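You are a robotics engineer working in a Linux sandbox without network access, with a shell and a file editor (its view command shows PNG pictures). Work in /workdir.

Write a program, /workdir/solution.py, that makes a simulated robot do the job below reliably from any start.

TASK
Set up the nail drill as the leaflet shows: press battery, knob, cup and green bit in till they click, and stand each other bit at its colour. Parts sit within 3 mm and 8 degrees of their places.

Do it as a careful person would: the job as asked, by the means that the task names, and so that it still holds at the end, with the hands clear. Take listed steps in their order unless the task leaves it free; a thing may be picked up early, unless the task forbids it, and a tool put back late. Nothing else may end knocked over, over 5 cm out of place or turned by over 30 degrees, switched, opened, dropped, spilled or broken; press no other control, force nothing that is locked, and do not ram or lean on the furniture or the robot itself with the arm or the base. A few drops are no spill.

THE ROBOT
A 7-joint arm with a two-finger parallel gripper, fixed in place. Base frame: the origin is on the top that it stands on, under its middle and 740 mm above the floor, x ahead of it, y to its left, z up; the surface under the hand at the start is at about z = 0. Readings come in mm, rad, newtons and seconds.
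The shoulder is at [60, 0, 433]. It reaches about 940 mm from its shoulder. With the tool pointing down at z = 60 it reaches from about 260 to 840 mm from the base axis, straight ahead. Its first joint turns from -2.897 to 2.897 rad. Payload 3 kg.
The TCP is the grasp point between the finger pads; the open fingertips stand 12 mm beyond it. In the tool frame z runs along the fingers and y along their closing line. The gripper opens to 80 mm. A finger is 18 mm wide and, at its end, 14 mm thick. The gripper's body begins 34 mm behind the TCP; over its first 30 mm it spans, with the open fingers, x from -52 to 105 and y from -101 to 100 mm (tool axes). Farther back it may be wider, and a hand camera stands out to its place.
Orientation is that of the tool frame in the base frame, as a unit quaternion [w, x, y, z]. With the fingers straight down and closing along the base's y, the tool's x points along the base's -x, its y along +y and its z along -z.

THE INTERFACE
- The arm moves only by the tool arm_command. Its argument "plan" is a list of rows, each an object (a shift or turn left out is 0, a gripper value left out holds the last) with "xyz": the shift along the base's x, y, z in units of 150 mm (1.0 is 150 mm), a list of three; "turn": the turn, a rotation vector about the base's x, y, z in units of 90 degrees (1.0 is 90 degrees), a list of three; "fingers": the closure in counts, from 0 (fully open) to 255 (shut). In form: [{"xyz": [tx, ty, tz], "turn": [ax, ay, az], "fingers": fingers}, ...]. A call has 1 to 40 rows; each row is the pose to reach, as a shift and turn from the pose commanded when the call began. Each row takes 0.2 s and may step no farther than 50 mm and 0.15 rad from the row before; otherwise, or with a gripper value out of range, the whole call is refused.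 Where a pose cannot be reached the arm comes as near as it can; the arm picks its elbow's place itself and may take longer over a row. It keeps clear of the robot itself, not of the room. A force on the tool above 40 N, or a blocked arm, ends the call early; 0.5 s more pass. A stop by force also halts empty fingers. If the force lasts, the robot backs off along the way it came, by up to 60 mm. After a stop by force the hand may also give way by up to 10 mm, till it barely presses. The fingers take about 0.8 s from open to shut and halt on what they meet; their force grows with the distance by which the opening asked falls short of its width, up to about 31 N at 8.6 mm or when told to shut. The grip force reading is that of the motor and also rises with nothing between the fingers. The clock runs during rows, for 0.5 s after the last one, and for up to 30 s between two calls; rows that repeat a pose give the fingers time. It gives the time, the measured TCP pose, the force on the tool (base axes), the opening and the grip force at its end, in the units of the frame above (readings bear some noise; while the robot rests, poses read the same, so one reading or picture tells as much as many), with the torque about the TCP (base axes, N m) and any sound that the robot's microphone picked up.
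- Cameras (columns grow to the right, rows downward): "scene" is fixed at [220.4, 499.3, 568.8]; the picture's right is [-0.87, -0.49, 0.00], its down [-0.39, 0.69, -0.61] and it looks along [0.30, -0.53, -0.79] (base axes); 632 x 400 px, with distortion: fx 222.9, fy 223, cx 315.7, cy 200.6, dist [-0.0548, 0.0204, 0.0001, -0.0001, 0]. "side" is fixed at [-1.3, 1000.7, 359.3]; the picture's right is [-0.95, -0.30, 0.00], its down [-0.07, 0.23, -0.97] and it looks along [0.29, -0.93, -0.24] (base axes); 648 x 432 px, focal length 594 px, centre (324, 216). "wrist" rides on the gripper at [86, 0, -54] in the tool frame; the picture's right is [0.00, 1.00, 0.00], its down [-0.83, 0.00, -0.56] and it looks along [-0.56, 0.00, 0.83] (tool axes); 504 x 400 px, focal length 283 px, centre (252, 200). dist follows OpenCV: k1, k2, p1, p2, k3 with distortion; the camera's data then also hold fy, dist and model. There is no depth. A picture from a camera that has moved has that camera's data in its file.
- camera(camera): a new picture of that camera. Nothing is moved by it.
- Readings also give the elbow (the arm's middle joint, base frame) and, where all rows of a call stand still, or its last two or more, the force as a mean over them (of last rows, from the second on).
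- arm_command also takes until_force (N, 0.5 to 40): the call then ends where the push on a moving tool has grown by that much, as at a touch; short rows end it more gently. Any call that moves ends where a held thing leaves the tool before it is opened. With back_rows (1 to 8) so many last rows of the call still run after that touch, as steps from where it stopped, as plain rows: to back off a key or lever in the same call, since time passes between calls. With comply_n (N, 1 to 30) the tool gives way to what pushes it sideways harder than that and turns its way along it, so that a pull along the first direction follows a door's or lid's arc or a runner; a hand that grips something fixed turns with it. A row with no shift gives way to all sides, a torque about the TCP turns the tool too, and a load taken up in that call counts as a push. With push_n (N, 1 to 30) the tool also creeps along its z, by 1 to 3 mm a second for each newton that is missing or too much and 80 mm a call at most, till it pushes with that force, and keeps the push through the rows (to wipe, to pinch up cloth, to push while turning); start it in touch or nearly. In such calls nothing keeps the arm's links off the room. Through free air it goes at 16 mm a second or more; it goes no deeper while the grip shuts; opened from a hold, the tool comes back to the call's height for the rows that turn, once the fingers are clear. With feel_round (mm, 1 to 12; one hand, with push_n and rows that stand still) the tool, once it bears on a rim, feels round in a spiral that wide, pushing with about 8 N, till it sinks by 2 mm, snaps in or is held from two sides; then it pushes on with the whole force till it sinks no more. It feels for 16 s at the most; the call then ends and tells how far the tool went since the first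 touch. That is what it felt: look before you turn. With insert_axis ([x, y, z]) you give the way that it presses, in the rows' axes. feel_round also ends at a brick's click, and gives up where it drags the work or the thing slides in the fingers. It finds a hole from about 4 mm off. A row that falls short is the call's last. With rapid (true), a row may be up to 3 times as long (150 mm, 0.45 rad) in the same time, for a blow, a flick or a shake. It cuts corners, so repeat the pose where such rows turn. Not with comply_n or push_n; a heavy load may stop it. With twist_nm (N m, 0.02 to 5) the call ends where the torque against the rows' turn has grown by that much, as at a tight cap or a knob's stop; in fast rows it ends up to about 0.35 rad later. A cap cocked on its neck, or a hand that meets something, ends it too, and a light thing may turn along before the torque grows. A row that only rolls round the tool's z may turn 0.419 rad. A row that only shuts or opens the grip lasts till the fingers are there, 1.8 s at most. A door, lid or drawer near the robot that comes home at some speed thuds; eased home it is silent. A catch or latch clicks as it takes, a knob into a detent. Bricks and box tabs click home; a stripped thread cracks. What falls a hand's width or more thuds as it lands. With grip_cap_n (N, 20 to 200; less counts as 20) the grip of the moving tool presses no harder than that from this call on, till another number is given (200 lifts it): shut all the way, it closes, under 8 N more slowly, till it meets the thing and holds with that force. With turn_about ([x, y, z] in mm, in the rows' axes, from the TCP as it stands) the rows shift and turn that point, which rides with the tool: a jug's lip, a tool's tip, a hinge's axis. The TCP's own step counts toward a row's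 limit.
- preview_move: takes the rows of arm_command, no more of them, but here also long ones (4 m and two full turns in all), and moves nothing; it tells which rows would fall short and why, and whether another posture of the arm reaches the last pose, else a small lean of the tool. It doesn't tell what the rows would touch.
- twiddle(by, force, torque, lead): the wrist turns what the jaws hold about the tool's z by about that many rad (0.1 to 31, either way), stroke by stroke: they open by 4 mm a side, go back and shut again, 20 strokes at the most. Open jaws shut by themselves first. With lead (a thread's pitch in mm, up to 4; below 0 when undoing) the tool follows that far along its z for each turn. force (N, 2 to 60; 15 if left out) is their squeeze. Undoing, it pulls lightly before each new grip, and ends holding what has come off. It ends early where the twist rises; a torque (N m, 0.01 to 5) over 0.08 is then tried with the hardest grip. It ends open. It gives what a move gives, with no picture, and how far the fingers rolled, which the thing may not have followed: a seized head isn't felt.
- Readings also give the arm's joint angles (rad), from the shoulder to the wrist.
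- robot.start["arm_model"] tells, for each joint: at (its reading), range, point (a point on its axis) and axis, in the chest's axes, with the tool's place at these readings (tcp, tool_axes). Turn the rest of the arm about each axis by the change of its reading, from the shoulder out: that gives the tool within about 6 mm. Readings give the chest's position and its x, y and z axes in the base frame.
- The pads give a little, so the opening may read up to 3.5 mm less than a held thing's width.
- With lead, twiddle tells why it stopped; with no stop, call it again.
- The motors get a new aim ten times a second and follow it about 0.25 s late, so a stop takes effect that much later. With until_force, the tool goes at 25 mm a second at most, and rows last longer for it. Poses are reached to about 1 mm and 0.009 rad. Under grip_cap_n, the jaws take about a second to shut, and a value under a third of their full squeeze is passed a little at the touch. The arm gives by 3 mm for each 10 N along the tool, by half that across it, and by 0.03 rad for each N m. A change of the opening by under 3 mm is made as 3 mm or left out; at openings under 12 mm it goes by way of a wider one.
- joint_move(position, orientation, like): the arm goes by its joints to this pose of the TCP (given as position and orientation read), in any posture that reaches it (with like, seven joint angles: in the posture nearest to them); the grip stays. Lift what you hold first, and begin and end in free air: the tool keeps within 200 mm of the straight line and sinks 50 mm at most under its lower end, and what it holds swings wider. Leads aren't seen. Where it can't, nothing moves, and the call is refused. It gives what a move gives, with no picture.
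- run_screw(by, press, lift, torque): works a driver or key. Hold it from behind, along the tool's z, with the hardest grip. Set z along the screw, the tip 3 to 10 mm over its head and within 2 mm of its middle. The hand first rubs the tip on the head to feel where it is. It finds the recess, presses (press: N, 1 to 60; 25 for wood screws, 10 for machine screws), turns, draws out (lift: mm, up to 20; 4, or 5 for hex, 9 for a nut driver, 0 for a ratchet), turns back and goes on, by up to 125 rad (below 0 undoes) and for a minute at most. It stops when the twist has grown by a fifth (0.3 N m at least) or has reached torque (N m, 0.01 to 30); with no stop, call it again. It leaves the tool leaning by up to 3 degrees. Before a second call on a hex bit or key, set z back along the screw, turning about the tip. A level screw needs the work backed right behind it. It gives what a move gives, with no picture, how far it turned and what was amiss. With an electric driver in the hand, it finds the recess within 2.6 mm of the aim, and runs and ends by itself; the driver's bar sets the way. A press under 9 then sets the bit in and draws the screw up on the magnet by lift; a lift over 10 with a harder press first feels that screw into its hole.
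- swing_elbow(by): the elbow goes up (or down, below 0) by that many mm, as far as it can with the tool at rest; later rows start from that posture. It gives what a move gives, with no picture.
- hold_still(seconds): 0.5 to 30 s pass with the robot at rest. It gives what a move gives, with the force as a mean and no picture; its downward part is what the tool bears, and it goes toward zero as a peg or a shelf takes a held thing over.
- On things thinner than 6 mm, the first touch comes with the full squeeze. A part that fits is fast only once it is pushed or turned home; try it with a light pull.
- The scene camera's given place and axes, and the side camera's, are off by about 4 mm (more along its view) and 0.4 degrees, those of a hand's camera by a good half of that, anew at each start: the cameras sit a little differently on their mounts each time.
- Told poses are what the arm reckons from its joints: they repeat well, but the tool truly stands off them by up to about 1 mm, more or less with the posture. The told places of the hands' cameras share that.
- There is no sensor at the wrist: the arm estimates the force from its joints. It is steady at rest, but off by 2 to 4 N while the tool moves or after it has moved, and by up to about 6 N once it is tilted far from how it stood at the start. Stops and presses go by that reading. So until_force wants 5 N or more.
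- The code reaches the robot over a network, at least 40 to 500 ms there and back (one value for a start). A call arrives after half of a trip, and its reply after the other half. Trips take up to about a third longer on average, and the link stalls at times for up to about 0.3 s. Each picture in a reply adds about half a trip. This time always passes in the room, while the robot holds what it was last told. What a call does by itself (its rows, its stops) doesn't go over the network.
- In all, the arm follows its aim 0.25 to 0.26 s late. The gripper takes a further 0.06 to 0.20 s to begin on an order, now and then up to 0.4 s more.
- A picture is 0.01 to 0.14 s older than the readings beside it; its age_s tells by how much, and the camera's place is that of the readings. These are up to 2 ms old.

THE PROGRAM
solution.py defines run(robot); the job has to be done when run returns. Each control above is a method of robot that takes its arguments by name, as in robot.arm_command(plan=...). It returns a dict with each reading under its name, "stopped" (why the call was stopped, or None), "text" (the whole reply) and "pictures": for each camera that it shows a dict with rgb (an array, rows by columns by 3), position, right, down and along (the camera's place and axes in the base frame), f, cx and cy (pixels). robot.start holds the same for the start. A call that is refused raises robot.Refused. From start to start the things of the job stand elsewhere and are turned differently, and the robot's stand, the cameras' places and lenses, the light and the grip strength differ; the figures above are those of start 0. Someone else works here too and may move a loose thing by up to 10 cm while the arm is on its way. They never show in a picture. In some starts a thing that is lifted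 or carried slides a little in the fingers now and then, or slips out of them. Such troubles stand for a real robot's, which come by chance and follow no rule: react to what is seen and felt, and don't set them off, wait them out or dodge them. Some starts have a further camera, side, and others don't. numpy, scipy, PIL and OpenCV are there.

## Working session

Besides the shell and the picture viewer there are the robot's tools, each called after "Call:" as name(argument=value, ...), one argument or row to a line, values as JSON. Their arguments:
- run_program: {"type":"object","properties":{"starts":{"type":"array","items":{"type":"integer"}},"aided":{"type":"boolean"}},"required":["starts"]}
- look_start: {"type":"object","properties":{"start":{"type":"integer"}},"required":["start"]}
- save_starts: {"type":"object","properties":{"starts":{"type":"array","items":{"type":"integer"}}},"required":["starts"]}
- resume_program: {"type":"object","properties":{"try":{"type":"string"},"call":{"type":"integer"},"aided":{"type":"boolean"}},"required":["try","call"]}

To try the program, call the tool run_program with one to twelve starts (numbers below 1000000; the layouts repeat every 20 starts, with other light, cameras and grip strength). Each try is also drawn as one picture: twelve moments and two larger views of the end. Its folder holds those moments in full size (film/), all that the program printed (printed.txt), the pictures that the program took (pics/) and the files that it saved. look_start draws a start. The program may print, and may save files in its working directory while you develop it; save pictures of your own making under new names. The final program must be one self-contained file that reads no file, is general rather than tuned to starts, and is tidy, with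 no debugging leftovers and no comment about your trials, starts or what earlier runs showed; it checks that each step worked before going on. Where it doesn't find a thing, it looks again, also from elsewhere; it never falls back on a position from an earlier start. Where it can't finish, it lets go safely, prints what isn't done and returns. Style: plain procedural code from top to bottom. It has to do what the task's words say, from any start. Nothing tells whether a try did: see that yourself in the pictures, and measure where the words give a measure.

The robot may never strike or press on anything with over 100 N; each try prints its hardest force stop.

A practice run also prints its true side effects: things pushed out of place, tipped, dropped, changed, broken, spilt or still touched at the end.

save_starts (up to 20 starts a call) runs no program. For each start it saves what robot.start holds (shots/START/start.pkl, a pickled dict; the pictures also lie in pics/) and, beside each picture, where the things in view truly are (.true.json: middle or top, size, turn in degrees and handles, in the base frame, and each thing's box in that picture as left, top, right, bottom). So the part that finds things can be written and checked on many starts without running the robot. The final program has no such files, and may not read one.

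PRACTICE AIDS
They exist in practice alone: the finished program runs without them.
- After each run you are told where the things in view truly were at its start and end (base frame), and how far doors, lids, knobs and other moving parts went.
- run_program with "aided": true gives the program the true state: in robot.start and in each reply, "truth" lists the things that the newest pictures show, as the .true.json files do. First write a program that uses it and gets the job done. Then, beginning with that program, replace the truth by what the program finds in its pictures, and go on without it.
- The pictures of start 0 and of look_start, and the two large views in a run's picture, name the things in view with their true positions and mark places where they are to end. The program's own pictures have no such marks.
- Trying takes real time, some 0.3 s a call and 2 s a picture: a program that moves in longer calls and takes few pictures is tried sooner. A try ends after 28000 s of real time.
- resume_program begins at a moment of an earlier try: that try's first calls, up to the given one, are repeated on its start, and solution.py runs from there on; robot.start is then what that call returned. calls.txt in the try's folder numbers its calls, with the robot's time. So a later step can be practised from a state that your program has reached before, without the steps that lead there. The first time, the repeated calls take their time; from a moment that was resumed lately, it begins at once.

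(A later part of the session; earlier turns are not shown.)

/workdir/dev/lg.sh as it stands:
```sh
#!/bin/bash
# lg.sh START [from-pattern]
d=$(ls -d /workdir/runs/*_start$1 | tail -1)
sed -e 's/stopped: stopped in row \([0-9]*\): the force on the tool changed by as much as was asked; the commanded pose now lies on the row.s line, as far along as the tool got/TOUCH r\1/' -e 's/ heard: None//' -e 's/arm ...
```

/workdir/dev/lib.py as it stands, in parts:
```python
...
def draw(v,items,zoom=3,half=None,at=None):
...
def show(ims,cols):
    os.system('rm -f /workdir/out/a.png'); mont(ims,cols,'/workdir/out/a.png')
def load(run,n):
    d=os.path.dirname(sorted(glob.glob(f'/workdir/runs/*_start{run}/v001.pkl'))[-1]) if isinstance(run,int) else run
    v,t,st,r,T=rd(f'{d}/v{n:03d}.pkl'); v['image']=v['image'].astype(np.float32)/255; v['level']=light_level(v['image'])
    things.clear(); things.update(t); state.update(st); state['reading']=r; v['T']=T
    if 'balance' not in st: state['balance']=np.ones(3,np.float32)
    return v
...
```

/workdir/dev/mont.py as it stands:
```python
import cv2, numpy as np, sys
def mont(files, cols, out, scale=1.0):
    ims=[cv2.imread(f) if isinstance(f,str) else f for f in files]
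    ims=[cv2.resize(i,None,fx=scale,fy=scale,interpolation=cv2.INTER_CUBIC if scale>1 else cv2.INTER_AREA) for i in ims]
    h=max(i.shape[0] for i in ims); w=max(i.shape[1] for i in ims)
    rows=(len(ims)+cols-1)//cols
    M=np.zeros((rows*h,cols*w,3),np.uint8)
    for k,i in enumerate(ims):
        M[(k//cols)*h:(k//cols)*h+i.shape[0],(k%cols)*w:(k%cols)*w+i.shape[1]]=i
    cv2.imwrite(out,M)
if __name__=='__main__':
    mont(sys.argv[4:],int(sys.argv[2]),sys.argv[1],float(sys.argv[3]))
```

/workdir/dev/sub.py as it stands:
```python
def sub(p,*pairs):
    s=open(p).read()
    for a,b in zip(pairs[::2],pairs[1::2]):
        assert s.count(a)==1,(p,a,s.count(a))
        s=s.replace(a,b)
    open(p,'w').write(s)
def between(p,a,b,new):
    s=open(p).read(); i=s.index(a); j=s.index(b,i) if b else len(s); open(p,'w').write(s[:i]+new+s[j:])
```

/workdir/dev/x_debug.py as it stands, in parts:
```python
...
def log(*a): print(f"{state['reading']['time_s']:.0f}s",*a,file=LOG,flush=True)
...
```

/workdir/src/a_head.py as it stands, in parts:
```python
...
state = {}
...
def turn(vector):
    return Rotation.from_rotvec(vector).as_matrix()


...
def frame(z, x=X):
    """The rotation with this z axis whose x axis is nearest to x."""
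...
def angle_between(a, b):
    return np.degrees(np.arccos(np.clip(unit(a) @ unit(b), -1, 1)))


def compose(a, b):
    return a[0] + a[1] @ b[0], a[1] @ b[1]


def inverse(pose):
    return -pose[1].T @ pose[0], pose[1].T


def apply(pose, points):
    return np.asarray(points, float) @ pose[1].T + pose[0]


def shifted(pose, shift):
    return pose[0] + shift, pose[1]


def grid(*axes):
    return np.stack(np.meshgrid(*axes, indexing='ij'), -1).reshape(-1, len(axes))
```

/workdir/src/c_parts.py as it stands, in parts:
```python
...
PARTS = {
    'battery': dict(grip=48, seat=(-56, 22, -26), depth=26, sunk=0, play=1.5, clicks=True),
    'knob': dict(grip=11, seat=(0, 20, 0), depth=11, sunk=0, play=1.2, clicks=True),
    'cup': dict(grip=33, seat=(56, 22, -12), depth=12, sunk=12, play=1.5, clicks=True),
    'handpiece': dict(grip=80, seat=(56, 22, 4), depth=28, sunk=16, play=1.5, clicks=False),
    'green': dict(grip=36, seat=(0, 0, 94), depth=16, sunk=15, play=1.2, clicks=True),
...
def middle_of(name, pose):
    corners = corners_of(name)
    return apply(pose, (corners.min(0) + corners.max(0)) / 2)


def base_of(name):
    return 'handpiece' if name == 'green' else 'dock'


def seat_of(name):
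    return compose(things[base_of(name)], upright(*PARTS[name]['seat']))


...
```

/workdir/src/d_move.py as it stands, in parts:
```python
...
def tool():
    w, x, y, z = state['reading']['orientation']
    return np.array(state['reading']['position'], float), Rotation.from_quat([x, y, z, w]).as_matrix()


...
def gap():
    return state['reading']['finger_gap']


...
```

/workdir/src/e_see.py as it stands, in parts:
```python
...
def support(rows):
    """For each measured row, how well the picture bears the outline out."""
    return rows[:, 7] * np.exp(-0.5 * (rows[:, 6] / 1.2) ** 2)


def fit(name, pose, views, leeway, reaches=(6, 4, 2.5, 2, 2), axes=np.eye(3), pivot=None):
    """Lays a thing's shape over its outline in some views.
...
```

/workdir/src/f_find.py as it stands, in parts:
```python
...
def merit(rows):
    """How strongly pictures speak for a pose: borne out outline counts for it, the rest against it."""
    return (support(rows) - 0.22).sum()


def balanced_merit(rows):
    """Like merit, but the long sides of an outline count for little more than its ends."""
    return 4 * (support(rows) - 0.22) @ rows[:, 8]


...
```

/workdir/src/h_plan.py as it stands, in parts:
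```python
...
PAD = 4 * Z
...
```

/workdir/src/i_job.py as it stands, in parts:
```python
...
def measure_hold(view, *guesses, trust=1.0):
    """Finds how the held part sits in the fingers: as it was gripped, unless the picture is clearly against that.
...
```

```bash
cd /workdir; cat > dev/t93.py <<'E'
exec(open('/workdir/dev/lib.py').read())
ims=[]
for s,ns in ((385,(54,55,56,57)),('/workdir/runs/037_start372',(70,71,72,73))):
    for n in ns:
        v=load(s,n); T=v['T']['cup']; print(s,n,state['held'],gap(),apply(inverse(tool()),T['centre']),T['tilt'],'down',-tool()[1][2], state['held'] and apply(state['grasped'],Z*21.9))
        ims.append(draw(v,[('cup',compose(tool(),state['grasped']))] if state['held'] else [],zoom=1,half=190,at=tool()[0]))
show(ims,4)
E
python dev/t93.py; dev/lg.sh /workdir/runs/037_start372 2>/dev/null | head -0; grep -n "v7[0-6] " runs/037_start372/log.txt | cut -c1-190
```

```text
385 54 None 43.5 [ 9.27  0.36 18.75] 90 down [-0.71 -0.    0.71] None
385 55 cup 28.1 [-7.5   0.7  26.02] 55 down [-0.71 -0.    0.71] [ 8.51  0.   11.11]
385 56 cup 28.1 [-7.45 -0.11 25.22] 29 down [ 0.63 -0.09  0.78] [ 6.46 -1.6  14.72]
385 57 cup 28.1 [-7.45  0.29 25.95] 27 down [ 0.59 -0.09  0.8 ] [ 7.15 -2.31 16.7 ]
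/workdir/runs/037_start372 70 None 44.4 [-2.08  0.16 15.08] 106 down [-0.2   0.23  0.95] None
/workdir/runs/037_start372 71 cup 28.6 [-1.7   0.54  8.76] 106 down [-0.19  0.23  0.95] [ 8.33  0.   12.82]
/workdir/runs/037_start372 72 cup 28.6 [-1.7   0.54  8.76] 106 down [-0.19  0.23  0.95] [ 9.89  1.08 14.41]
/workdir/runs/037_start372 73 None 43.4 [ 7.7  -4.42 82.69] 90 down [0.02 0.04 1.  ] None
68:546s refine cup v70 c298 cpu0 [689.6  53.5  10.1] err [10.2 -5.  -1.8] tilt 68:106
70:553s measure_hold  v71 c303 cpu1 grip@[-0.2  1.1  9.7] tip@[29.7  1.  23.7] slant 64.9 side 0.3 gap 28.6 err [11.5 -4.8 -3.3] tilt 77:106
72:553s pick cup v71 c303 cpu3 
74:553s measure_hold  v72 c304 cpu1 grip@[-0.4  1.2  9.9] tip@[29.4  0.9 24.2] slant 64.3 side 0.4 gap 28.6 err [11.3 -4.7 -3.6] tilt 76:106
76:553s find_low_way  v72 c304 cpu1 [821.1 132.5]
78:612s inspect cup v74 c346 cpu6 (True, 'err [-1.1 -1.6 -0.2] tilt 90:90')
79:612s put_down  v74 c346 cpu7 
80:612s plan_pick cup v74 c346 cpu1 cost 7.7 slant 45 skew 0 at [ 141.8 -371.6   24.8] open 44 q [-0.8  0.6 -0.1  2.4 -1.1  0.8  0.2] goal [391.1  25.2  27.4]
81:612s prepare cup v74 c346 cpu1 
82:632s refine cup v75 c354 cpu0 [ 107.5 -372.    13.6] err [ 0.4 -0.2 -0.8] tilt 88:90
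83:635s refine cup v76 c356 cpu0 [ 107.5 -371.9   14.3] err [ 0.4 -0.2 -0.3] tilt 89:90
```

View /workdir/out/a.png

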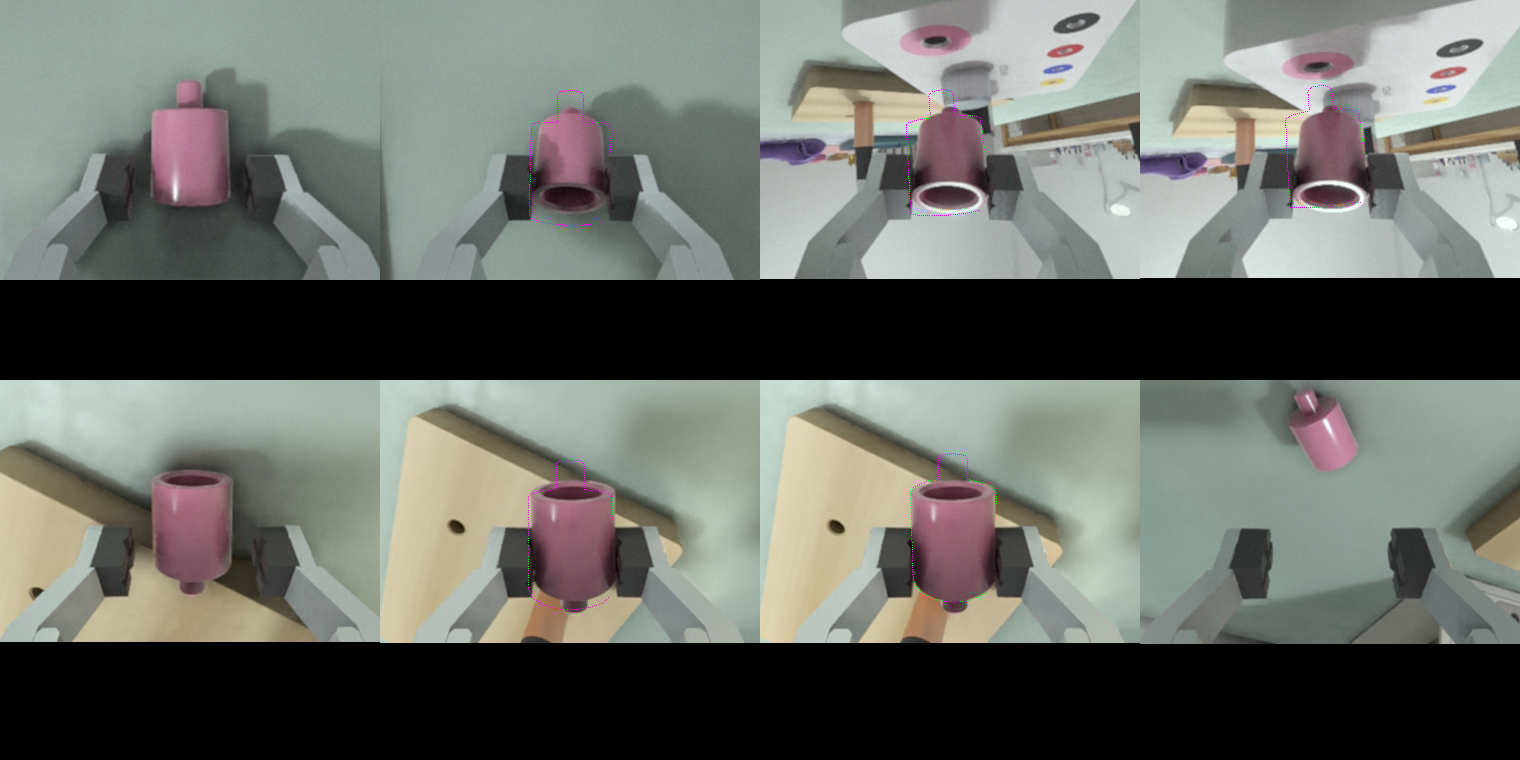

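```bash
cd /workdir; python - <<'E'
exec(open('/workdir/dev/sub.py').read())
between('src/i_job.py',"    starts = [(guess, pivot, 1.5) for guess in guesses]","    if len(best[2]) > 12 and support(best[2]).mean() < 0.2:",'''    starts = [(guess, pivot, 1.5, 1) for guess in guesses]
    for moves, across, credit in ((grid([0, -4, 4, -9, 9], [0, -0.2, 0.2, -0.45, 0.45], [0]), 0.25 / trust ** 2, 1),
                                  (grid([0, -5, 5], [0, -0.6, 0.6], [0, -6, 6]), 2, 0.75)):
        for slide, swivel, aside in moves:
            rotation, point = turn(Y * swivel) @ grasped[1], pivot + Z * slide
            start = PAD - rotation @ point + aside * np.cross(Y, rotation[:, 2]), rotation
            starts.append((start, point, across, credit))
    for start, point, across, credit in starts if len(rows) > 12 and support(rows).mean() < 0.8 else []:
        axes = hand[1] @ frame(start[1][:, 2], np.cross(Y, start[1][:, 2]))
        pose, rows = fit(name, compose(hand, start), [view], (across, 1, 2, 3, 4, 3), (9, 6, 4, 2, 2), axes, point)
        score = credit * (balanced_merit(rows) - angle_between(pose[1][:, 2], hand[1] @ grasped[1][:, 2]))
        if score > max(best[0], 0) and len(rows) > 12:
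            best = score, pose, rows
            state['grasped'] = compose(inverse(hand), pose)
''')
E
cat > dev/t94.py <<'E'
exec(open('/workdir/dev/lib.py').read())
import re
part=int(sys.argv[1]); E=[]
for f in sorted(glob.glob('/workdir/runs/03[2-8]*/log.txt')+glob.glob('/workdir/runs/044*/log.txt')+glob.glob('/workdir/runs/029*/log.txt'))[part::2]:
    d=os.path.dirname(f); k=0
    for l in open(f):
        m=re.search(r'measure_hold +v(\d+)',l)
        if 'grasped grip' in l and 'SLID' not in l: k=0
        if not m: continue
        k+=1
        if k!=2: continue
        v=load(d,int(m.group(1))); n=state['held']
        if n not in v['T'] or 'grasped' not in state: continue
        try: measure_hold(v)
        except Failed: print(d[-12:],m.group(1),n,'not seen'); continue
        p=compose(tool(),state['hold']); e=tool()[1].T@(middle_of(n,p)-v['T'][n]['centre']); E.append(np.linalg.norm(e))
        if E[-1]>3.5: print(d[-12:],m.group(1),n,e.round(1),round(angle_between(p[1][:,2],Z)-v['T'][n]['tilt']),flush=True)
E=np.array(E); print(len(E),(E>2.5).sum(),(E>3.5).sum(),(E>5).sum())
E
(timeout 570 python dev/t94.py 0 > out/A.txt 2>&1 &) ; timeout 540 python dev/t94.py 1; sleep 25; cat out/A.txt
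```

```text
034_start359 166 black [-1.7 -0.3  3.6] 4
037_start372 72 cup [11.3  0.6  5.9] -30
044_start382 65 cup [-2.3  1.6  2.4] 0
250 5 3 1
029_start296 101 blue [-3.7 -0.6  1.8] 1
240 7 1 0
```

```bash
cd /workdir; cat > dev/t95.py <<'E'
exec(open('/workdir/dev/lib.py').read())
import re
R=[]
for f in sorted(glob.glob('/workdir/runs/03[2-8]*/log.txt')+glob.glob('/workdir/runs/044*/log.txt')+glob.glob('/workdir/runs/029*/log.txt')):
    d=os.path.dirname(f)
    for l in open(f):
        m=re.search(r'offset_from_seat (\w+) v(\d+)',l)
        if not m: continue
        name=m.group(1); v=load(d,int(m.group(2)))
        if name not in v['T'] or base_of(name) not in things: continue
        seat=seat_of(name); e=middle_of(name,seat)-v['T'][name]['centre']
        tried = [fit(name, shifted(seat, Z * rise), [v], (0.6, 0.6, 4, 2, 2, 2), (9, 6, 4, 2, 2), pivot=np.zeros(3)) for rise in (0, 5, 10)]
        pose, rows = max(tried, key=lambda each: merit(each[1]))
        R.append((name,np.linalg.norm(e[:2])<4 and v['T'][name]['tilt']<9,round(float(support(rows).mean()),2) if len(rows)>12 else -1,bool(state['held']),d[-12:],m.group(2)))
for name in PARTS:
    print(name,'true',sorted(r[2] for r in R if r[0]==name and r[1])[:10],'false',[r[2:] for r in R if r[0]==name and not r[1]])
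E
timeout 570 python dev/t95.py
```

```text
battery true [0.41, 0.46, 0.47, 0.47, 0.51, 0.55, 0.57, 0.58, 0.67, 0.69] false [(0.1, False, '033_start339', '57')]
knob true [0.29, 0.39, 0.41, 0.42, 0.42, 0.42, 0.46, 0.47, 0.48, 0.48] false [(0.55, False, '029_start280', '49'), (0.41, True, '044_start393', '58'), (0.11, False, '044_start393', '59'), (0.06, False, '044_start393', '61'), (0.09, False, '044_start393', '69'), (0.2, False, '044_start393', '87'), (0.17, False, '044_start393', '105'), (0.13, False, '044_start393', '115'), (0.08, False, '044_start393', '133'), (0.18, False, '044_start393', '145'), (0.17, False, '044_start393', '162')]
cup true [0.56, 0.57, 0.57, 0.57, 0.59, 0.59, 0.6, 0.6, 0.61, 0.61] false []
handpiece true [0.5, 0.5, 0.5, 0.52, 0.52, 0.52, 0.53, 0.53, 0.53, 0.53] false []
green true [0.81, 0.83, 0.85, 0.88, 0.88, 0.89, 0.89, 0.9, 0.91, 0.91] false []
black true [0.23, 0.41, 0.42, 0.45, 0.48, 0.48, 0.53, 0.55, 0.56, 0.58] false [(0.21, True, '034_start357', '238'), (0.26, False, '034_start357', '239'), (0.8, False, '034_start357', '241'), (0.53, False, '034_start357', '248'), (0.9, False, '034_start357', '259'), (0.73, False, '034_start357', '261'), (0.6, False, '034_start357', '268'), (0.61, False, '034_start357', '269'), (0.08, False, '034_start357', '271'), (0.01, False, '034_start357', '278')]
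red true [0.5, 0.51, 0.6, 0.62, 0.63, 0.64, 0.68, 0.68, 0.69, 0.69] false []
blue true [-1, -1, -1, -1, -1, -1, -1, -1, 0.43, 0.45] false []
yellow true [0.56, 0.58, 0.59, 0.61, 0.62, 0.65, 0.68, 0.7, 0.71, 0.71] false []
```

```bash
cd /workdir; ls; wc -l src/*.py; cat src/i_job.py
```

```text
__pycache__
dev
out
pics
runs
shots
solution.py
src
start0
   72 src/a_head.py
  191 src/b_arm.py
  120 src/c_parts.py
  201 src/d_move.py
  226 src/e_see.py
  212 src/f_find.py
  232 src/g_look.py
  245 src/h_plan.py
  348 src/i_job.py
 1847 total


# ---------------------------------------------------------------- taking and placing

# Where to try next when a part lands beside its way in: along and across the line of sight, in steps.
TRIES = [(0, 0), (1, 0), (-1, 0), (0, 1), (0, -1), (2, 0), (-2, 0), (1, 1), (-1, -1), (1, -1), (-1, 1)]
PATIENCE = 7


def go_to(plan):
    """Takes the arm to the posture that a plan begins with."""
    if not plan:
        raise Failed('the hand has no room')
    if not travel(plan['posture']):
        state['missed'].append(plan['posture'])
        raise Failed('the arm found no way')


def measure_hold(view, *guesses, trust=1.0):
    """Finds how the held part sits in the fingers: as it was gripped, unless the picture is clearly against that.

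    With less trust in the grip, the part may more readily have slid, and also across its length.
    """
    name, hand, grasped = state['held'], tool(), state['grasped']
    pivot = apply(inverse(grasped), PAD)
    pose, rows = fit(name, compose(hand, grasped), [view], (0.3, 0.6, 0.3, 2, 1, 1), axes=hand[1], pivot=pivot)
    best = balanced_merit(rows) + 0.25 * trust * max(balanced_merit(rows), 0), pose, rows
    starts = [(guess, pivot, 1.5, 1) for guess in guesses]
    for moves, across, credit in ((grid([0, -4, 4, -9, 9], [0, -0.2, 0.2, -0.45, 0.45], [0]), 0.25 / trust ** 2, 1),
                                  (grid([0, -5, 5], [0, -0.6, 0.6], [0, -6, 6]), 2, 0.75)):
        for slide, swivel, aside in moves:
            rotation, point = turn(Y * swivel) @ grasped[1], pivot + Z * slide
            start = PAD - rotation @ point + aside * np.cross(Y, rotation[:, 2]), rotation
            starts.append((start, point, across, credit))
    for start, point, across, credit in starts if len(rows) > 12 and support(rows).mean() < 0.8 else []:
        axes = hand[1] @ frame(start[1][:, 2], np.cross(Y, start[1][:, 2]))
        pose, rows = fit(name, compose(hand, start), [view], (across, 1, 2, 3, 4, 3), (9, 6, 4, 2, 2), axes, point)
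        score = credit * (balanced_merit(rows) - angle_between(pose[1][:, 2], hand[1] @ grasped[1][:, 2]))
        if score > max(best[0], 0) and len(rows) > 12:
            best = score, pose, rows
            state['grasped'] = compose(inverse(hand), pose)
    if len(best[2]) > 12 and support(best[2]).mean() < 0.2:
        raise Failed(f'the {name} is not seen in the fingers')
    state['hold'] = compose(inverse(hand), best[1])


def pick(name, plan):
    """Takes a part and lifts it clear."""
    set_fingers(plan['opening'])
    go_to(plan)
    start, grip, views = state['aim'], Z * PARTS[name]['grip'], []
    rise, lay = lift_for(name, things[name]), is_lying(name)
    try:
        for distance in (28, 6, 0):
            views.append(look())
            pose = refine(name, views)
            grasp = shifted(plan['stance'], (apply(pose, grip) - apply(things[name], grip)) * (1, 1, 0))
            tips = apply(grasp, finger_points(gap()))
            if distance or size_of(name)[1] > 15 or (tips[:, 2] - ground_under(tips)).min() > 2.5:
                feel_to(backed(grasp, distance))
            else:
                feel_to(shifted(grasp, 2 * Z), 2)
                glide(shifted(grasp, -4 * Z), 0.7, until_force=5)
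                glide(shifted(grasp, Z * (tool()[0][2] + 0.7 - grasp[0][2])))
        set_fingers(0)
        position, rotation = compose(inverse(tool()), pose)
        squared = frame(rotation[:, 2] * (1, 0, 1), rotation[:, 0])
        middle = (position + rotation @ grip) * (1, 0, 1)
        if not 0.5 * size_of(name)[1] < gap() < width_in(name, (position, rotation)) + 3:
            lose(name)
    except Failed:
        set_fingers(plan['opening'])
        glide(start, 5, until_force=10)
        raise
    del things[name]
    state['held'], state['origin'] = name, pose
    state['hold'] = state['grasped'] = middle - squared @ grip, squared
    try:
        feel_to(shifted(state['aim'], Z * rise), 3, 12)
    except Failed:
        state['failures'][name] += 2
        state['held'], state['lost'] = None, True
        set_fingers(plan['opening'])
        glide(backed(state['aim'], 40), 5, until_force=10)
        raise Failed(f'the {name} did not come away') from None
    feel_to(backed(state['aim'], 40), 6, 12)
    measure_hold(snapshot(), (middle - rotation @ grip, rotation), state['hold'], trust=0.6 if lay else 1)


def let_go(opening, rise=0):
    """Eases off, rises by so much, opens the fingers and draws them back."""
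    name = state['held']
    glide(shifted(state['aim'], Z * ((tool()[0] - state['aim'][0])[2] + rise)), 2)
    things[name], state['held'] = compose(tool(), state['hold']), None
    set_fingers(opening)
    glide(backed(state['aim'], STAND_OFF), 6, until_force=12)


def over_seat(name, height):
    """The tool's pose that has the held part this high over its seat, turned as little as can be."""
    seat = seat_of(name)
    rotation = state['aim'][1] @ state['hold'][1]
    if name == 'battery':
        rotation = frame(Z, seat[1][:, 0] * (seat[1][:, 0] @ rotation[:, 0]))
    home = compose((seat[0], frame(seat[1][:, 2], rotation[:, 0])), inverse(state['hold']))
    if clearance(apply(home, BODY_POINTS)[None], 0, obstacles())[0] < 0:
        raise Failed(f'the hand has no room to put the {name} in')
    return shifted(home, seat[1][:, 2] * height)


def push_in(name, goal, rim):
    """Pushes the tool down towards a pose till the part is home; false if it is held up this high over it."""
    axis, idle = seat_of(name)[1][:, 2], np.array(state['reading']['force'])
    glide(shifted(goal, -axis), 1.5, until_force=6)
    for _ in range(PARTS[name]['depth'] + 25):
        push, left = (state['reading']['force'] - idle) @ axis, (tool()[0] - goal[0]) @ axis
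        if clicked():
            break
        if left > rim and push > (14 if name == 'battery' else 7):
            return False
        if left < -6 or push > (32 if PARTS[name]['clicks'] else 5 if left < 3 else 10):
            break
        if not glide(shifted(state['aim'], -axis), 1):
            break
    return True


def clicked():
    return 'snap' in state['heard'] or 'click' in state['heard']


def press(name):
    """Presses with the shut fingers on a part that stands in its seat; true if it clicks."""
    seat = seat_of(name)
    hold = Z * (TIP + size_of(name)[2]), frame(-Z)
    plan = best_stance(name, seat, hold, 30, False)
    set_fingers(0)
    go_to(plan)
    state['heard'] = ''
    push_in(name, plan['stance'], 30)
    glide(shifted(plan['stance'], Z * 50), 5)
    return clicked()


def place(name):
    """Brings the held part to its seat, puts it in and lets go of it."""
    base, depth, views = base_of(name), PARTS[name]['depth'], []
    plan = best_stance(name, seat_of(name), state['hold'], depth + HOVER, False)
    go_to(plan)
    state['brought'].add(name)
    try:
        for height in (10, 4, 3):
            views.append(look())
            things[base] = refine(base, views)
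            measure_hold(views[-1])
            feel_to(over_seat(name, depth + height), 3)
        sight = frame(Z, seat_of(name)[0] - eye_of(views[-1])[0])
        state['heard'] = ''
        for along, across in TRIES:
            aside = sight @ (along, across, 0) * PARTS[name]['play']
            feel_to(shifted(over_seat(name, depth + 3), aside), 2)
            if push_in(name, shifted(over_seat(name, 0), aside), depth - 3):
                break
            glide(shifted(state['aim'], Z * 7), 3)
            measure_hold(look(), trust=0.4)
        else:
            raise Failed(f'the {name} did not find its way in')
        if not clicked() and not is_end_on(state['hold']):
            offset = offset_from_seat(name, [snapshot()])
            if offset is None or offset > depth - 5:
                raise Failed(f'the {name} did not go in')
    except Failed:
        if state['held']:
            glide(shifted(state['aim'], Z * (depth + 10)), 3, until_force=15)
        raise
    let_go(plan['opening'])
    finish(name, clicked())


def finish(name, fast):
    """Makes sure that a part in its seat is all the way home."""
    if PARTS[name]['clicks'] and not fast:
        fast = press(name)
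        if not fast:
            print(f'No click was heard from the {name}.')
    things[name], view = seat_of(name), snapshot()
    offset = offset_from_seat(name, [view])
    if (is_gone(name, [view]) or (offset or 0) > 4) if fast else (offset is None or abs(offset) > 2):
        if not inspect_seat(name) or abs(things[name][0] - seat_of(name)[0]).max() > 2.5:
            lose(name)
    things[name] = seat_of(name)
    state['seated'].append(name)


def put_down(places=()):
    """Lays the held part down: in one of these poses, flat on the open mat, where it was taken from, or as it hangs."""
    name = state['held']
    flat = list(free_places(name, 30))
    hanging = [resting(name, pose[0], frame(-Z, pose[0]) @ state['hold'][1]) for pose in flat]
    for pose in (*places, *flat, state['origin'], *hanging):
        plan = best_stance(name, pose, state['hold'], HOVER, False)
        if plan and travel(plan['posture']):
            if glide(shifted(plan['stance'], Z * 6), 4, until_force=6):
                glide(shifted(plan['stance'], -Z * 12), 1, until_force=5)
            let_go(plan['opening'], abs(tool()[1][2, 1]) * (plan['opening'] - gap()) / 2)
            inspect(name, things[name])
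            return
    raise Failed(f'there was no place to put the {name} down')


def drag(name):
    """Draws a lying part out of a tight place, in the groove between the fingertips."""
    plan = plan_drag(name)
    set_fingers(size_of(name)[1] / 2)
    go_to(plan)
    refine(name, [look()])
    arrived = glide(shifted(plan['stance'], Z * 8), until_force=8)
    if arrived and not glide(shifted(plan['stance'], -Z * 7), 0.7, until_force=5):
        glide(shifted(state['aim'], -2.5 * Z), 1)
        glide(shifted(state['aim'], plan['shift']), 2, until_force=15)
    glide(backed(state['aim'], STAND_OFF), 6, until_force=12)
    inspect(name, shifted(things[name], plan['shift'] / 2))


def make_room(name):
    """Draws the dock over the mat, once at most, if it stands so that the hand can hardly get at a part's seat."""
    plan = 'battery' in state['seated'] and not state['slid'] and seat_room(name) < 5 and plan_slide(name)
    if plan:
        set_fingers(plan['opening'])
        go_to(plan)
        look()
        if glide(plan['stance'], 5, until_force=8):
            set_fingers(0)
            glide(shifted(plan['stance'], plan['shift']), 1.5, until_force=28)
            set_fingers(plan['opening'])
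            state['slid'] = True
        glide(backed(state['aim'], STAND_OFF), 6, until_force=12)
        lose('dock')


def is_lying(name, degrees=18):
    return name in things and angle_between(things[name][1][:, 2], Z) > degrees


def prepare(name):
    """Gives the plan to take a part to its seat.

    A lying part is first moved, if that makes it much easier. One that stands on its head is first laid down.
    """
    plan, places = plan_ahead(name, things[name]), []
    for _ in range(5):
        if not is_lying(name) or (plan and plan['cost'] < AWKWARD):
            break
        places, upended = places or good_places(name), is_lying(name, 150)
        better = [pose for cost, pose in places
                  if (not plan or cost < plan['cost'] - 4) and not (upended and pose[1][2, 2] > 0.9)][:5]
        move = better and plan_pick(name, things[name], rough_holds(name, things[name]), better, HOVER)
        if move:
            pick(name, move)
            put_down([move['goal'], *better])
        elif better and not plan and not upended and (is_lying(name, 60) or state['shyness'] > 1):
            drag(name)
        else:
            break
        if name not in things:
            raise Failed(f'the {name} was lost from sight')
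        plan = plan_ahead(name, things[name])
    return plan


def install(name):
    """Gets a part from wherever it is into its place."""
    if state['lost'] or (name not in things and name != state['held']):
        take_stock()
    if base_of(name) not in things or (name not in things and name != state['held']):
        raise Failed(f'the {name} or its place was not found')
    if state['held']:
        measure_hold(snapshot())
        return place(name)
    offset = apply(inverse(seat_of(name)), things[name][0])
    if np.linalg.norm(offset[:2]) < 2.5 and offset[2] < (PARTS[name]['depth'] - 4 if PARTS[name]['clicks'] else 2):
        return finish(name, False)
    if state['failures'][name]:
        make_room(name)
    plan = prepare(name)
    if not plan:
        raise Failed(f'the hand cannot get at the {name}')
    pick(name, plan)
    place(name)


def attempt(step, *arguments):
    """Runs a step; false, with a word on why, if it fails."""
    try:
        step(*arguments)
    except (Failed, state['robot'].Refused) as trouble:
        print(f'Trouble: {trouble}.')
        return False
    return True


def next_part():
    """The part whose turn it is. Of the loose bits, those that lie flat need the most room on the dock and go first."""
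    waiting, failures = [name for name in PARTS if name not in state['seated']], state['failures']
    if waiting[0] not in RINGS:
        return waiting[0]
    return min(waiting, key=lambda name: (name != state['held'], failures[name] >= PATIENCE,
                                          failures[name] - 3 * is_lying(name, 60), is_lying(name)))


def run(robot):
    """Finds all things, then puts the parts in one by one, each with a few attempts."""
    failures = dict.fromkeys(PARTS, 0)
    state.update(
        robot=robot, reading=robot.start, heard='',
        held=None, hold=None,                       # the part in the fingers and its pose in the tool's frame
        mount=upright(0, 0, 0), calibrated=False,   # how the camera sits off its told place, and whether that is known
        slid=False,                                 # whether the hand has moved the dock
        walls=[], azimuths=[50, 15, -20],           # the bounds of the room and the directions to look in
        lost=True, alarms=[],                       # whether things have to be looked for, and which were missed
        seated=[], brought=set(), doubted=[],       # parts that are in, that were at their seat, that may be in
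        missed=[], failures=failures, shyness=0)    # what did not work, and how much to vary the next attempt
    state['aim'] = tool()
    glide(shifted(tool(), Z * (430 - tool()[0][2]) - 40 * unit((tool()[0] - SHOULDER) * (1, 1, 0))), 30)
    for _ in range(4):
        if attempt(take_stock):
            break
    for name in BITS:
        if is_lying(name) and not state['held'] and not state['lost']:
            attempt(prepare, name)
    while len(state['seated']) < len(PARTS):
        if state['lost']:
            attempt(take_stock)
        name = next_part()
        if failures[name] >= PATIENCE:
            break
        state['shyness'] = failures[name]
        if state['held'] and (state['held'] != name or failures[name] in (2, 4) and not state['lost']):
            attempt(put_down)
        if not attempt(install, state['held'] or name):
            failures[name] += 1
        elif len(state['seated']) == len(PARTS):
            attempt(measure_dock)
    if state['held']:
        attempt(put_down)
    attempt(overview, 15)
    waiting = [name for name in PARTS if name not in state['seated']]
    print('Not done: ' + ', '.join(waiting) if waiting else 'The nail drill is set up.')
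```

```bash
cd /workdir; cat src/g_look.py; cat dev/build.sh; cat dev/brief.sh; cat dev/lg.sh
```

```text
# ---------------------------------------------------------------- looking about

def camera_pose(eye, along, down):
    """The tool's pose that has its camera at a place, looking one way."""
    return compose((eye, frame(along, np.cross(down, along))), inverse(CAMERA))


def overview(azimuth, radius=215, height=490, lean=0.33):
    """A picture from high above the mat, in a list that is empty if the arm cannot get there."""
    outward = heading(np.radians(azimuth))
    eye = SHOULDER * (1, 1, 0) + radius * outward + height * Z
    found = easy_postures(camera_pose(eye, lean * outward - Z, outward))
    return [snapshot()] if len(found) and travel(found[strain(found).argmin()]) else []


def first_survey():
    """Pictures of the whole mat. They also tell the colours' balance and where walls may be."""
    views = [view for azimuth in state['azimuths'] for view in overview(azimuth)]
    if not views:
        raise Failed('the arm could not rise to look about')
    balance_colours(views)
    for farther in ((-55, -90, -125), (85, 120)):
        for azimuth in farther:
            state['mat'] = mat_edges(views)
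            if inside_mat(SHOULDER + 430 * heading(np.radians(azimuth))) < 0:
                break
            views += overview(azimuth)
            state['azimuths'].append(azimuth)
    state['mat'] = mat_edges(views)
    state['walls'] = walls_round_mat()
    return views


def survey():
    """Pictures of the whole mat, from other places each time."""
    if not state['walls']:
        return first_survey()
    views = []
    for azimuth in sorted(state['azimuths']):
        views += overview(*dice.uniform((azimuth - 12, 190, 440, 0.1), (azimuth + 12, 290, 500, 0.35)))
    return views


def views_of(point, distance, count, *but, face=Z):
    """Pictures of a place from different sides, past all but these things, and not edge-on to a face."""
    views, blocks, screens = [], obstacles() + [LOW_AIR], obstacles(*but)
    for _ in range(count):
        choices = []
        for _ in range(250):
            sides, farther = heading(dice.uniform(0, 2 * np.pi, 2)), dice.uniform() ** 2
            along = unit(sides[0] * dice.uniform(0.2, 1) - Z)
            eye = point - along * distance * (1 + farther)
            found = easy_postures(camera_pose(eye, along, sides[1]))
            if len(found) and clearance(np.linspace(point - 25 * along, eye, 20)[None], 6, screens)[0] > 0:
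                alike = sum(max(0, 1 - angle_between(along, eye_of(view)[1][:, 2]) / 50) for view in views)
                costs = strain(found) + 0.1 * ((found - joints()) ** 2).sum(1) + 6 * alike + 4 * farther
                costs += 25 * max(0.45 - abs(along @ face), 0)
                choices.append((costs.min(), found[costs.argmin()]))
        for _, posture in sorted(choices, key=lambda each: each[0]):
            if spare_room(posture[None], blocks)[0] > 20 and travel(posture):
                views.append(snapshot())
                break
    if not views:
        raise Failed('the camera could not get near')
    return views


def is_gone(name, views):
    """Whether views show that a thing is no longer where it was."""
    rows = fit(name, things[name], views, (3, 3, 1.5, 2, 2, 2), (10, 6, 3, 2))[1]
    return len(rows) > (25 if name in PARTS else 45) and support(rows).mean() < 0.15


def lose(name):
    """Forgets where a thing is, so that it will be looked for again."""
    things.pop(name)
    state['seated'] = [each for each in state['seated'] if each != name]
    state['lost'] = True
    raise Failed(f'the {name} is not where it was')


def look():
    """A picture that has to agree with what is known of the things in it."""
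    view = snapshot()
    for name in things:
        below = unit(middle_of(name, things[name]) - eye_of(view)[0])[2] < -0.2
        if below and name not in state['seated'] and state['alarms'].count(name) < 3 and is_gone(name, [view]):
            state['alarms'].append(name)
            lose(name)
    return view


def refine(name, views):
    """Improves the pose of a thing from views near by."""
    leeway, pivot = (2, 2, 1, 2, 2, 2), None
    if name in MARKS:
        leeway = 0.7, 0.7, 0.4, 0.01, 0.01, 0.5
    elif name in state['seated']:
        leeway, pivot = (0.4, 0.4, 0.5, 1.5, 1.5, 1), np.zeros(3)
    elif name in ('battery', 'knob') and things[name][1][2, 2] > 0.995:
        leeway = 2, 2, 1, 0.2, 0.2, 2
    pose, rows = fit(name, things[name], views, leeway, pivot=pivot)
    if len(rows) < 12 or support(rows).mean() < 0.2:
        lose(name)
    return pose


def settled(name, pose, views):
    """A part's pose made to agree with how such a part stands or lies."""
    def grounded(rotation):
        turned = apply(pose, middle) - rotation @ middle, rotation
        return shifted(turned, -Z * min(floating(name, turned), key=abs))

    middle = SHAPES[name][0]['middle']
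    if abs(floating(name, pose)).min() > 4:
        return pose
    if pose[1][2, 2] > 0.985:
        lean = 2 if name in RINGS else 0.3
        return fit(name, grounded(frame(Z, pose[1][:, 0])), views, (2, 2, 0.2, lean, lean, 3))[0]
    pose = fit(name, grounded(pose[1]), views, (2, 2, 0.3, 3, 3, 3))[0]
    on_side = lying(name, unit(pose[1][:, 2] * (1, 1, 0)))
    return grounded(on_side if name != 'battery' and angle_between(on_side[:, 2], pose[1][:, 2]) < 4 else pose[1])


def inspect(name, guess):
    """Looks closely at where a part seems to be; true if it is found there or near by."""
    for _ in range(2):
        things[name] = guess
        face = guess[1][:, 1] if name == 'battery' else Z
        views = views_of(middle_of(name, guess), 130 + 0.6 * size_of(name)[2], 2, name, face=face)
        found = search_part(name, views, 2, [guess])
        if found and found[0][0] > 18:
            things[name] = settled(name, found[0][1], views)
            if not any(is_gone(name, [view]) for view in views):
                return True
        found = search_part(name, views[-1:], 2)
        if not found or found[0][0] < 12:
            break
        guess = found[0][1]
    del things[name]
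    return False


def track_down(name, guesses, views):
    """Looks closely at a part's likely places; then, as glare may spoil some views, at what single views suggest."""
    for guess in guesses[:3]:
        if inspect(name, guess):
            return
    found = sorted((each for view in views for each in search_part(name, [view], 4)), key=lambda each: -each[0])
    fresh = [pose for _, pose in found
             if all(np.linalg.norm(middle_of(name, pose) - middle_of(name, guess)) > 30 for guess in guesses[:3])]
    for guess in fresh[:2]:
        if inspect(name, guess):
            return


def offset_from_seat(name, views):
    """How far the views show a part to stand over its seat; None if they don't show it there."""
    seat = seat_of(name)
    tried = [fit(name, shifted(seat, Z * rise), views, (0.6, 0.6, 4, 2, 2, 2), (9, 6, 4, 2, 2), pivot=np.zeros(3))
             for rise in (0, 5, 10)]
    pose, rows = max(tried, key=lambda each: merit(each[1]))
    if len(rows) > 12 and support(rows).mean() > 0.2 and angle_between(pose[1][:, 2], seat[1][:, 2]) < 8:
        if np.linalg.norm((pose[0] - seat[0])[:2]) < 2.5:
            return pose[0][2] - seat[0][2]
    return None


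def inspect_seat(name):
    """Looks closely at a part's seat; true if the part is in it, if only part of the way."""
    if base_of(name) not in things:
        return False
    offset = offset_from_seat(name, views_of(middle_of(name, seat_of(name)), 150, 2, name, base_of(name)))
    if offset is not None:
        things[name] = shifted(seat_of(name), Z * offset)
    return offset is not None


def move_with_dock():
    for name in PARTS:
        if name in state['seated'] and base_of(name) in things:
            things[name] = seat_of(name)


def measure_dock():
    """Measures the dock and what sits on it from near by. The first time, this also tells how the camera sits."""
    first = not state['calibrated']
    views = views_of(things['dock'][0], 190, 6 if first else 2, 'dock', *state['seated'])
    if first:
        calibrate(views)
    things['dock'] = refine('dock', views)
    if any(is_gone('dock', [view]) for view in views):
        lose('dock')
    state['calibrated'] = True
    move_with_dock()
    for name in state['seated']:
        if is_gone(name, views):
            lose(name)


def take_stock():
    """Finds all things whose places are not known, or no longer right."""
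    state['doubted'] = [name for name in state['brought'] if name not in things and name != state['held']]
    views = survey()
    gone = [name for name in things if is_gone(name, views)]
    for name in set(gone) - set(state['seated']):
        del things[name]
    moved = [name for name in MARKS if name not in things]
    for name in moved:
        things[name] = search_large(name, views)
    move_with_dock()
    guesses = {}
    for name in ('handpiece', 'cup', 'battery', 'knob', 'green', 'red', 'blue', 'yellow', 'black'):
        if name not in things and name != state['held']:
            guesses[name] = [pose for _, pose in search_part(name, views)]
            things.update({name: pose for pose in guesses[name][:1]})
    try:
        if 'dock' in moved or set(gone) & set(state['seated']):
            measure_dock()
        for name in set(moved) - {'dock'}:
            things[name] = fit(name, things[name], views, (5, 5, 0.2, 0.01, 0.01, 2))[0]
        for name in list(guesses):
            things.pop(name, None)
            if not (name in state['doubted'] and inspect_seat(name)):
                track_down(name, guesses[name], views)
            del guesses[name]
    finally:
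        for name in guesses:
            things.pop(name, None)
    state['lost'], state['doubted'] = False, []
#!/bin/bash
cd /workdir
if [ "$1" = final ]; then cat src/*.py > solution.py; else cat src/*.py dev/x_debug.py > solution.py; fi
python -m py_compile solution.py && wc -l solution.py
#!/bin/bash
for s in "$@"; do echo "== $s"; /workdir/dev/lg.sh $s | grep "RAISED\|SHORT\|SLID\|drag\|put_down\|press\|push_in .* False\|(False\|stopped: [^N]\|heard: [^s]" | cut -c1-170; done
#!/bin/bash
# lg.sh START [from-pattern]
d=$(ls -d /workdir/runs/*_start$1 | tail -1)
sed -e 's/stopped: stopped in row \([0-9]*\): the force on the tool changed by as much as was asked; the commanded pose now lies on the row.s line, as far along as the tool got/TOUCH r\1/' -e 's/ heard: None//' -e 's/arm_command //' -e 's/ cpu[0-3] / /' -e 's/  */ /g' -e 's/\[ /[/g' $d/log.txt | grep -v "plan_pick .* True$" | uniq | awk "/${2:-.}/{f=1} f" | cut -c1-190
```

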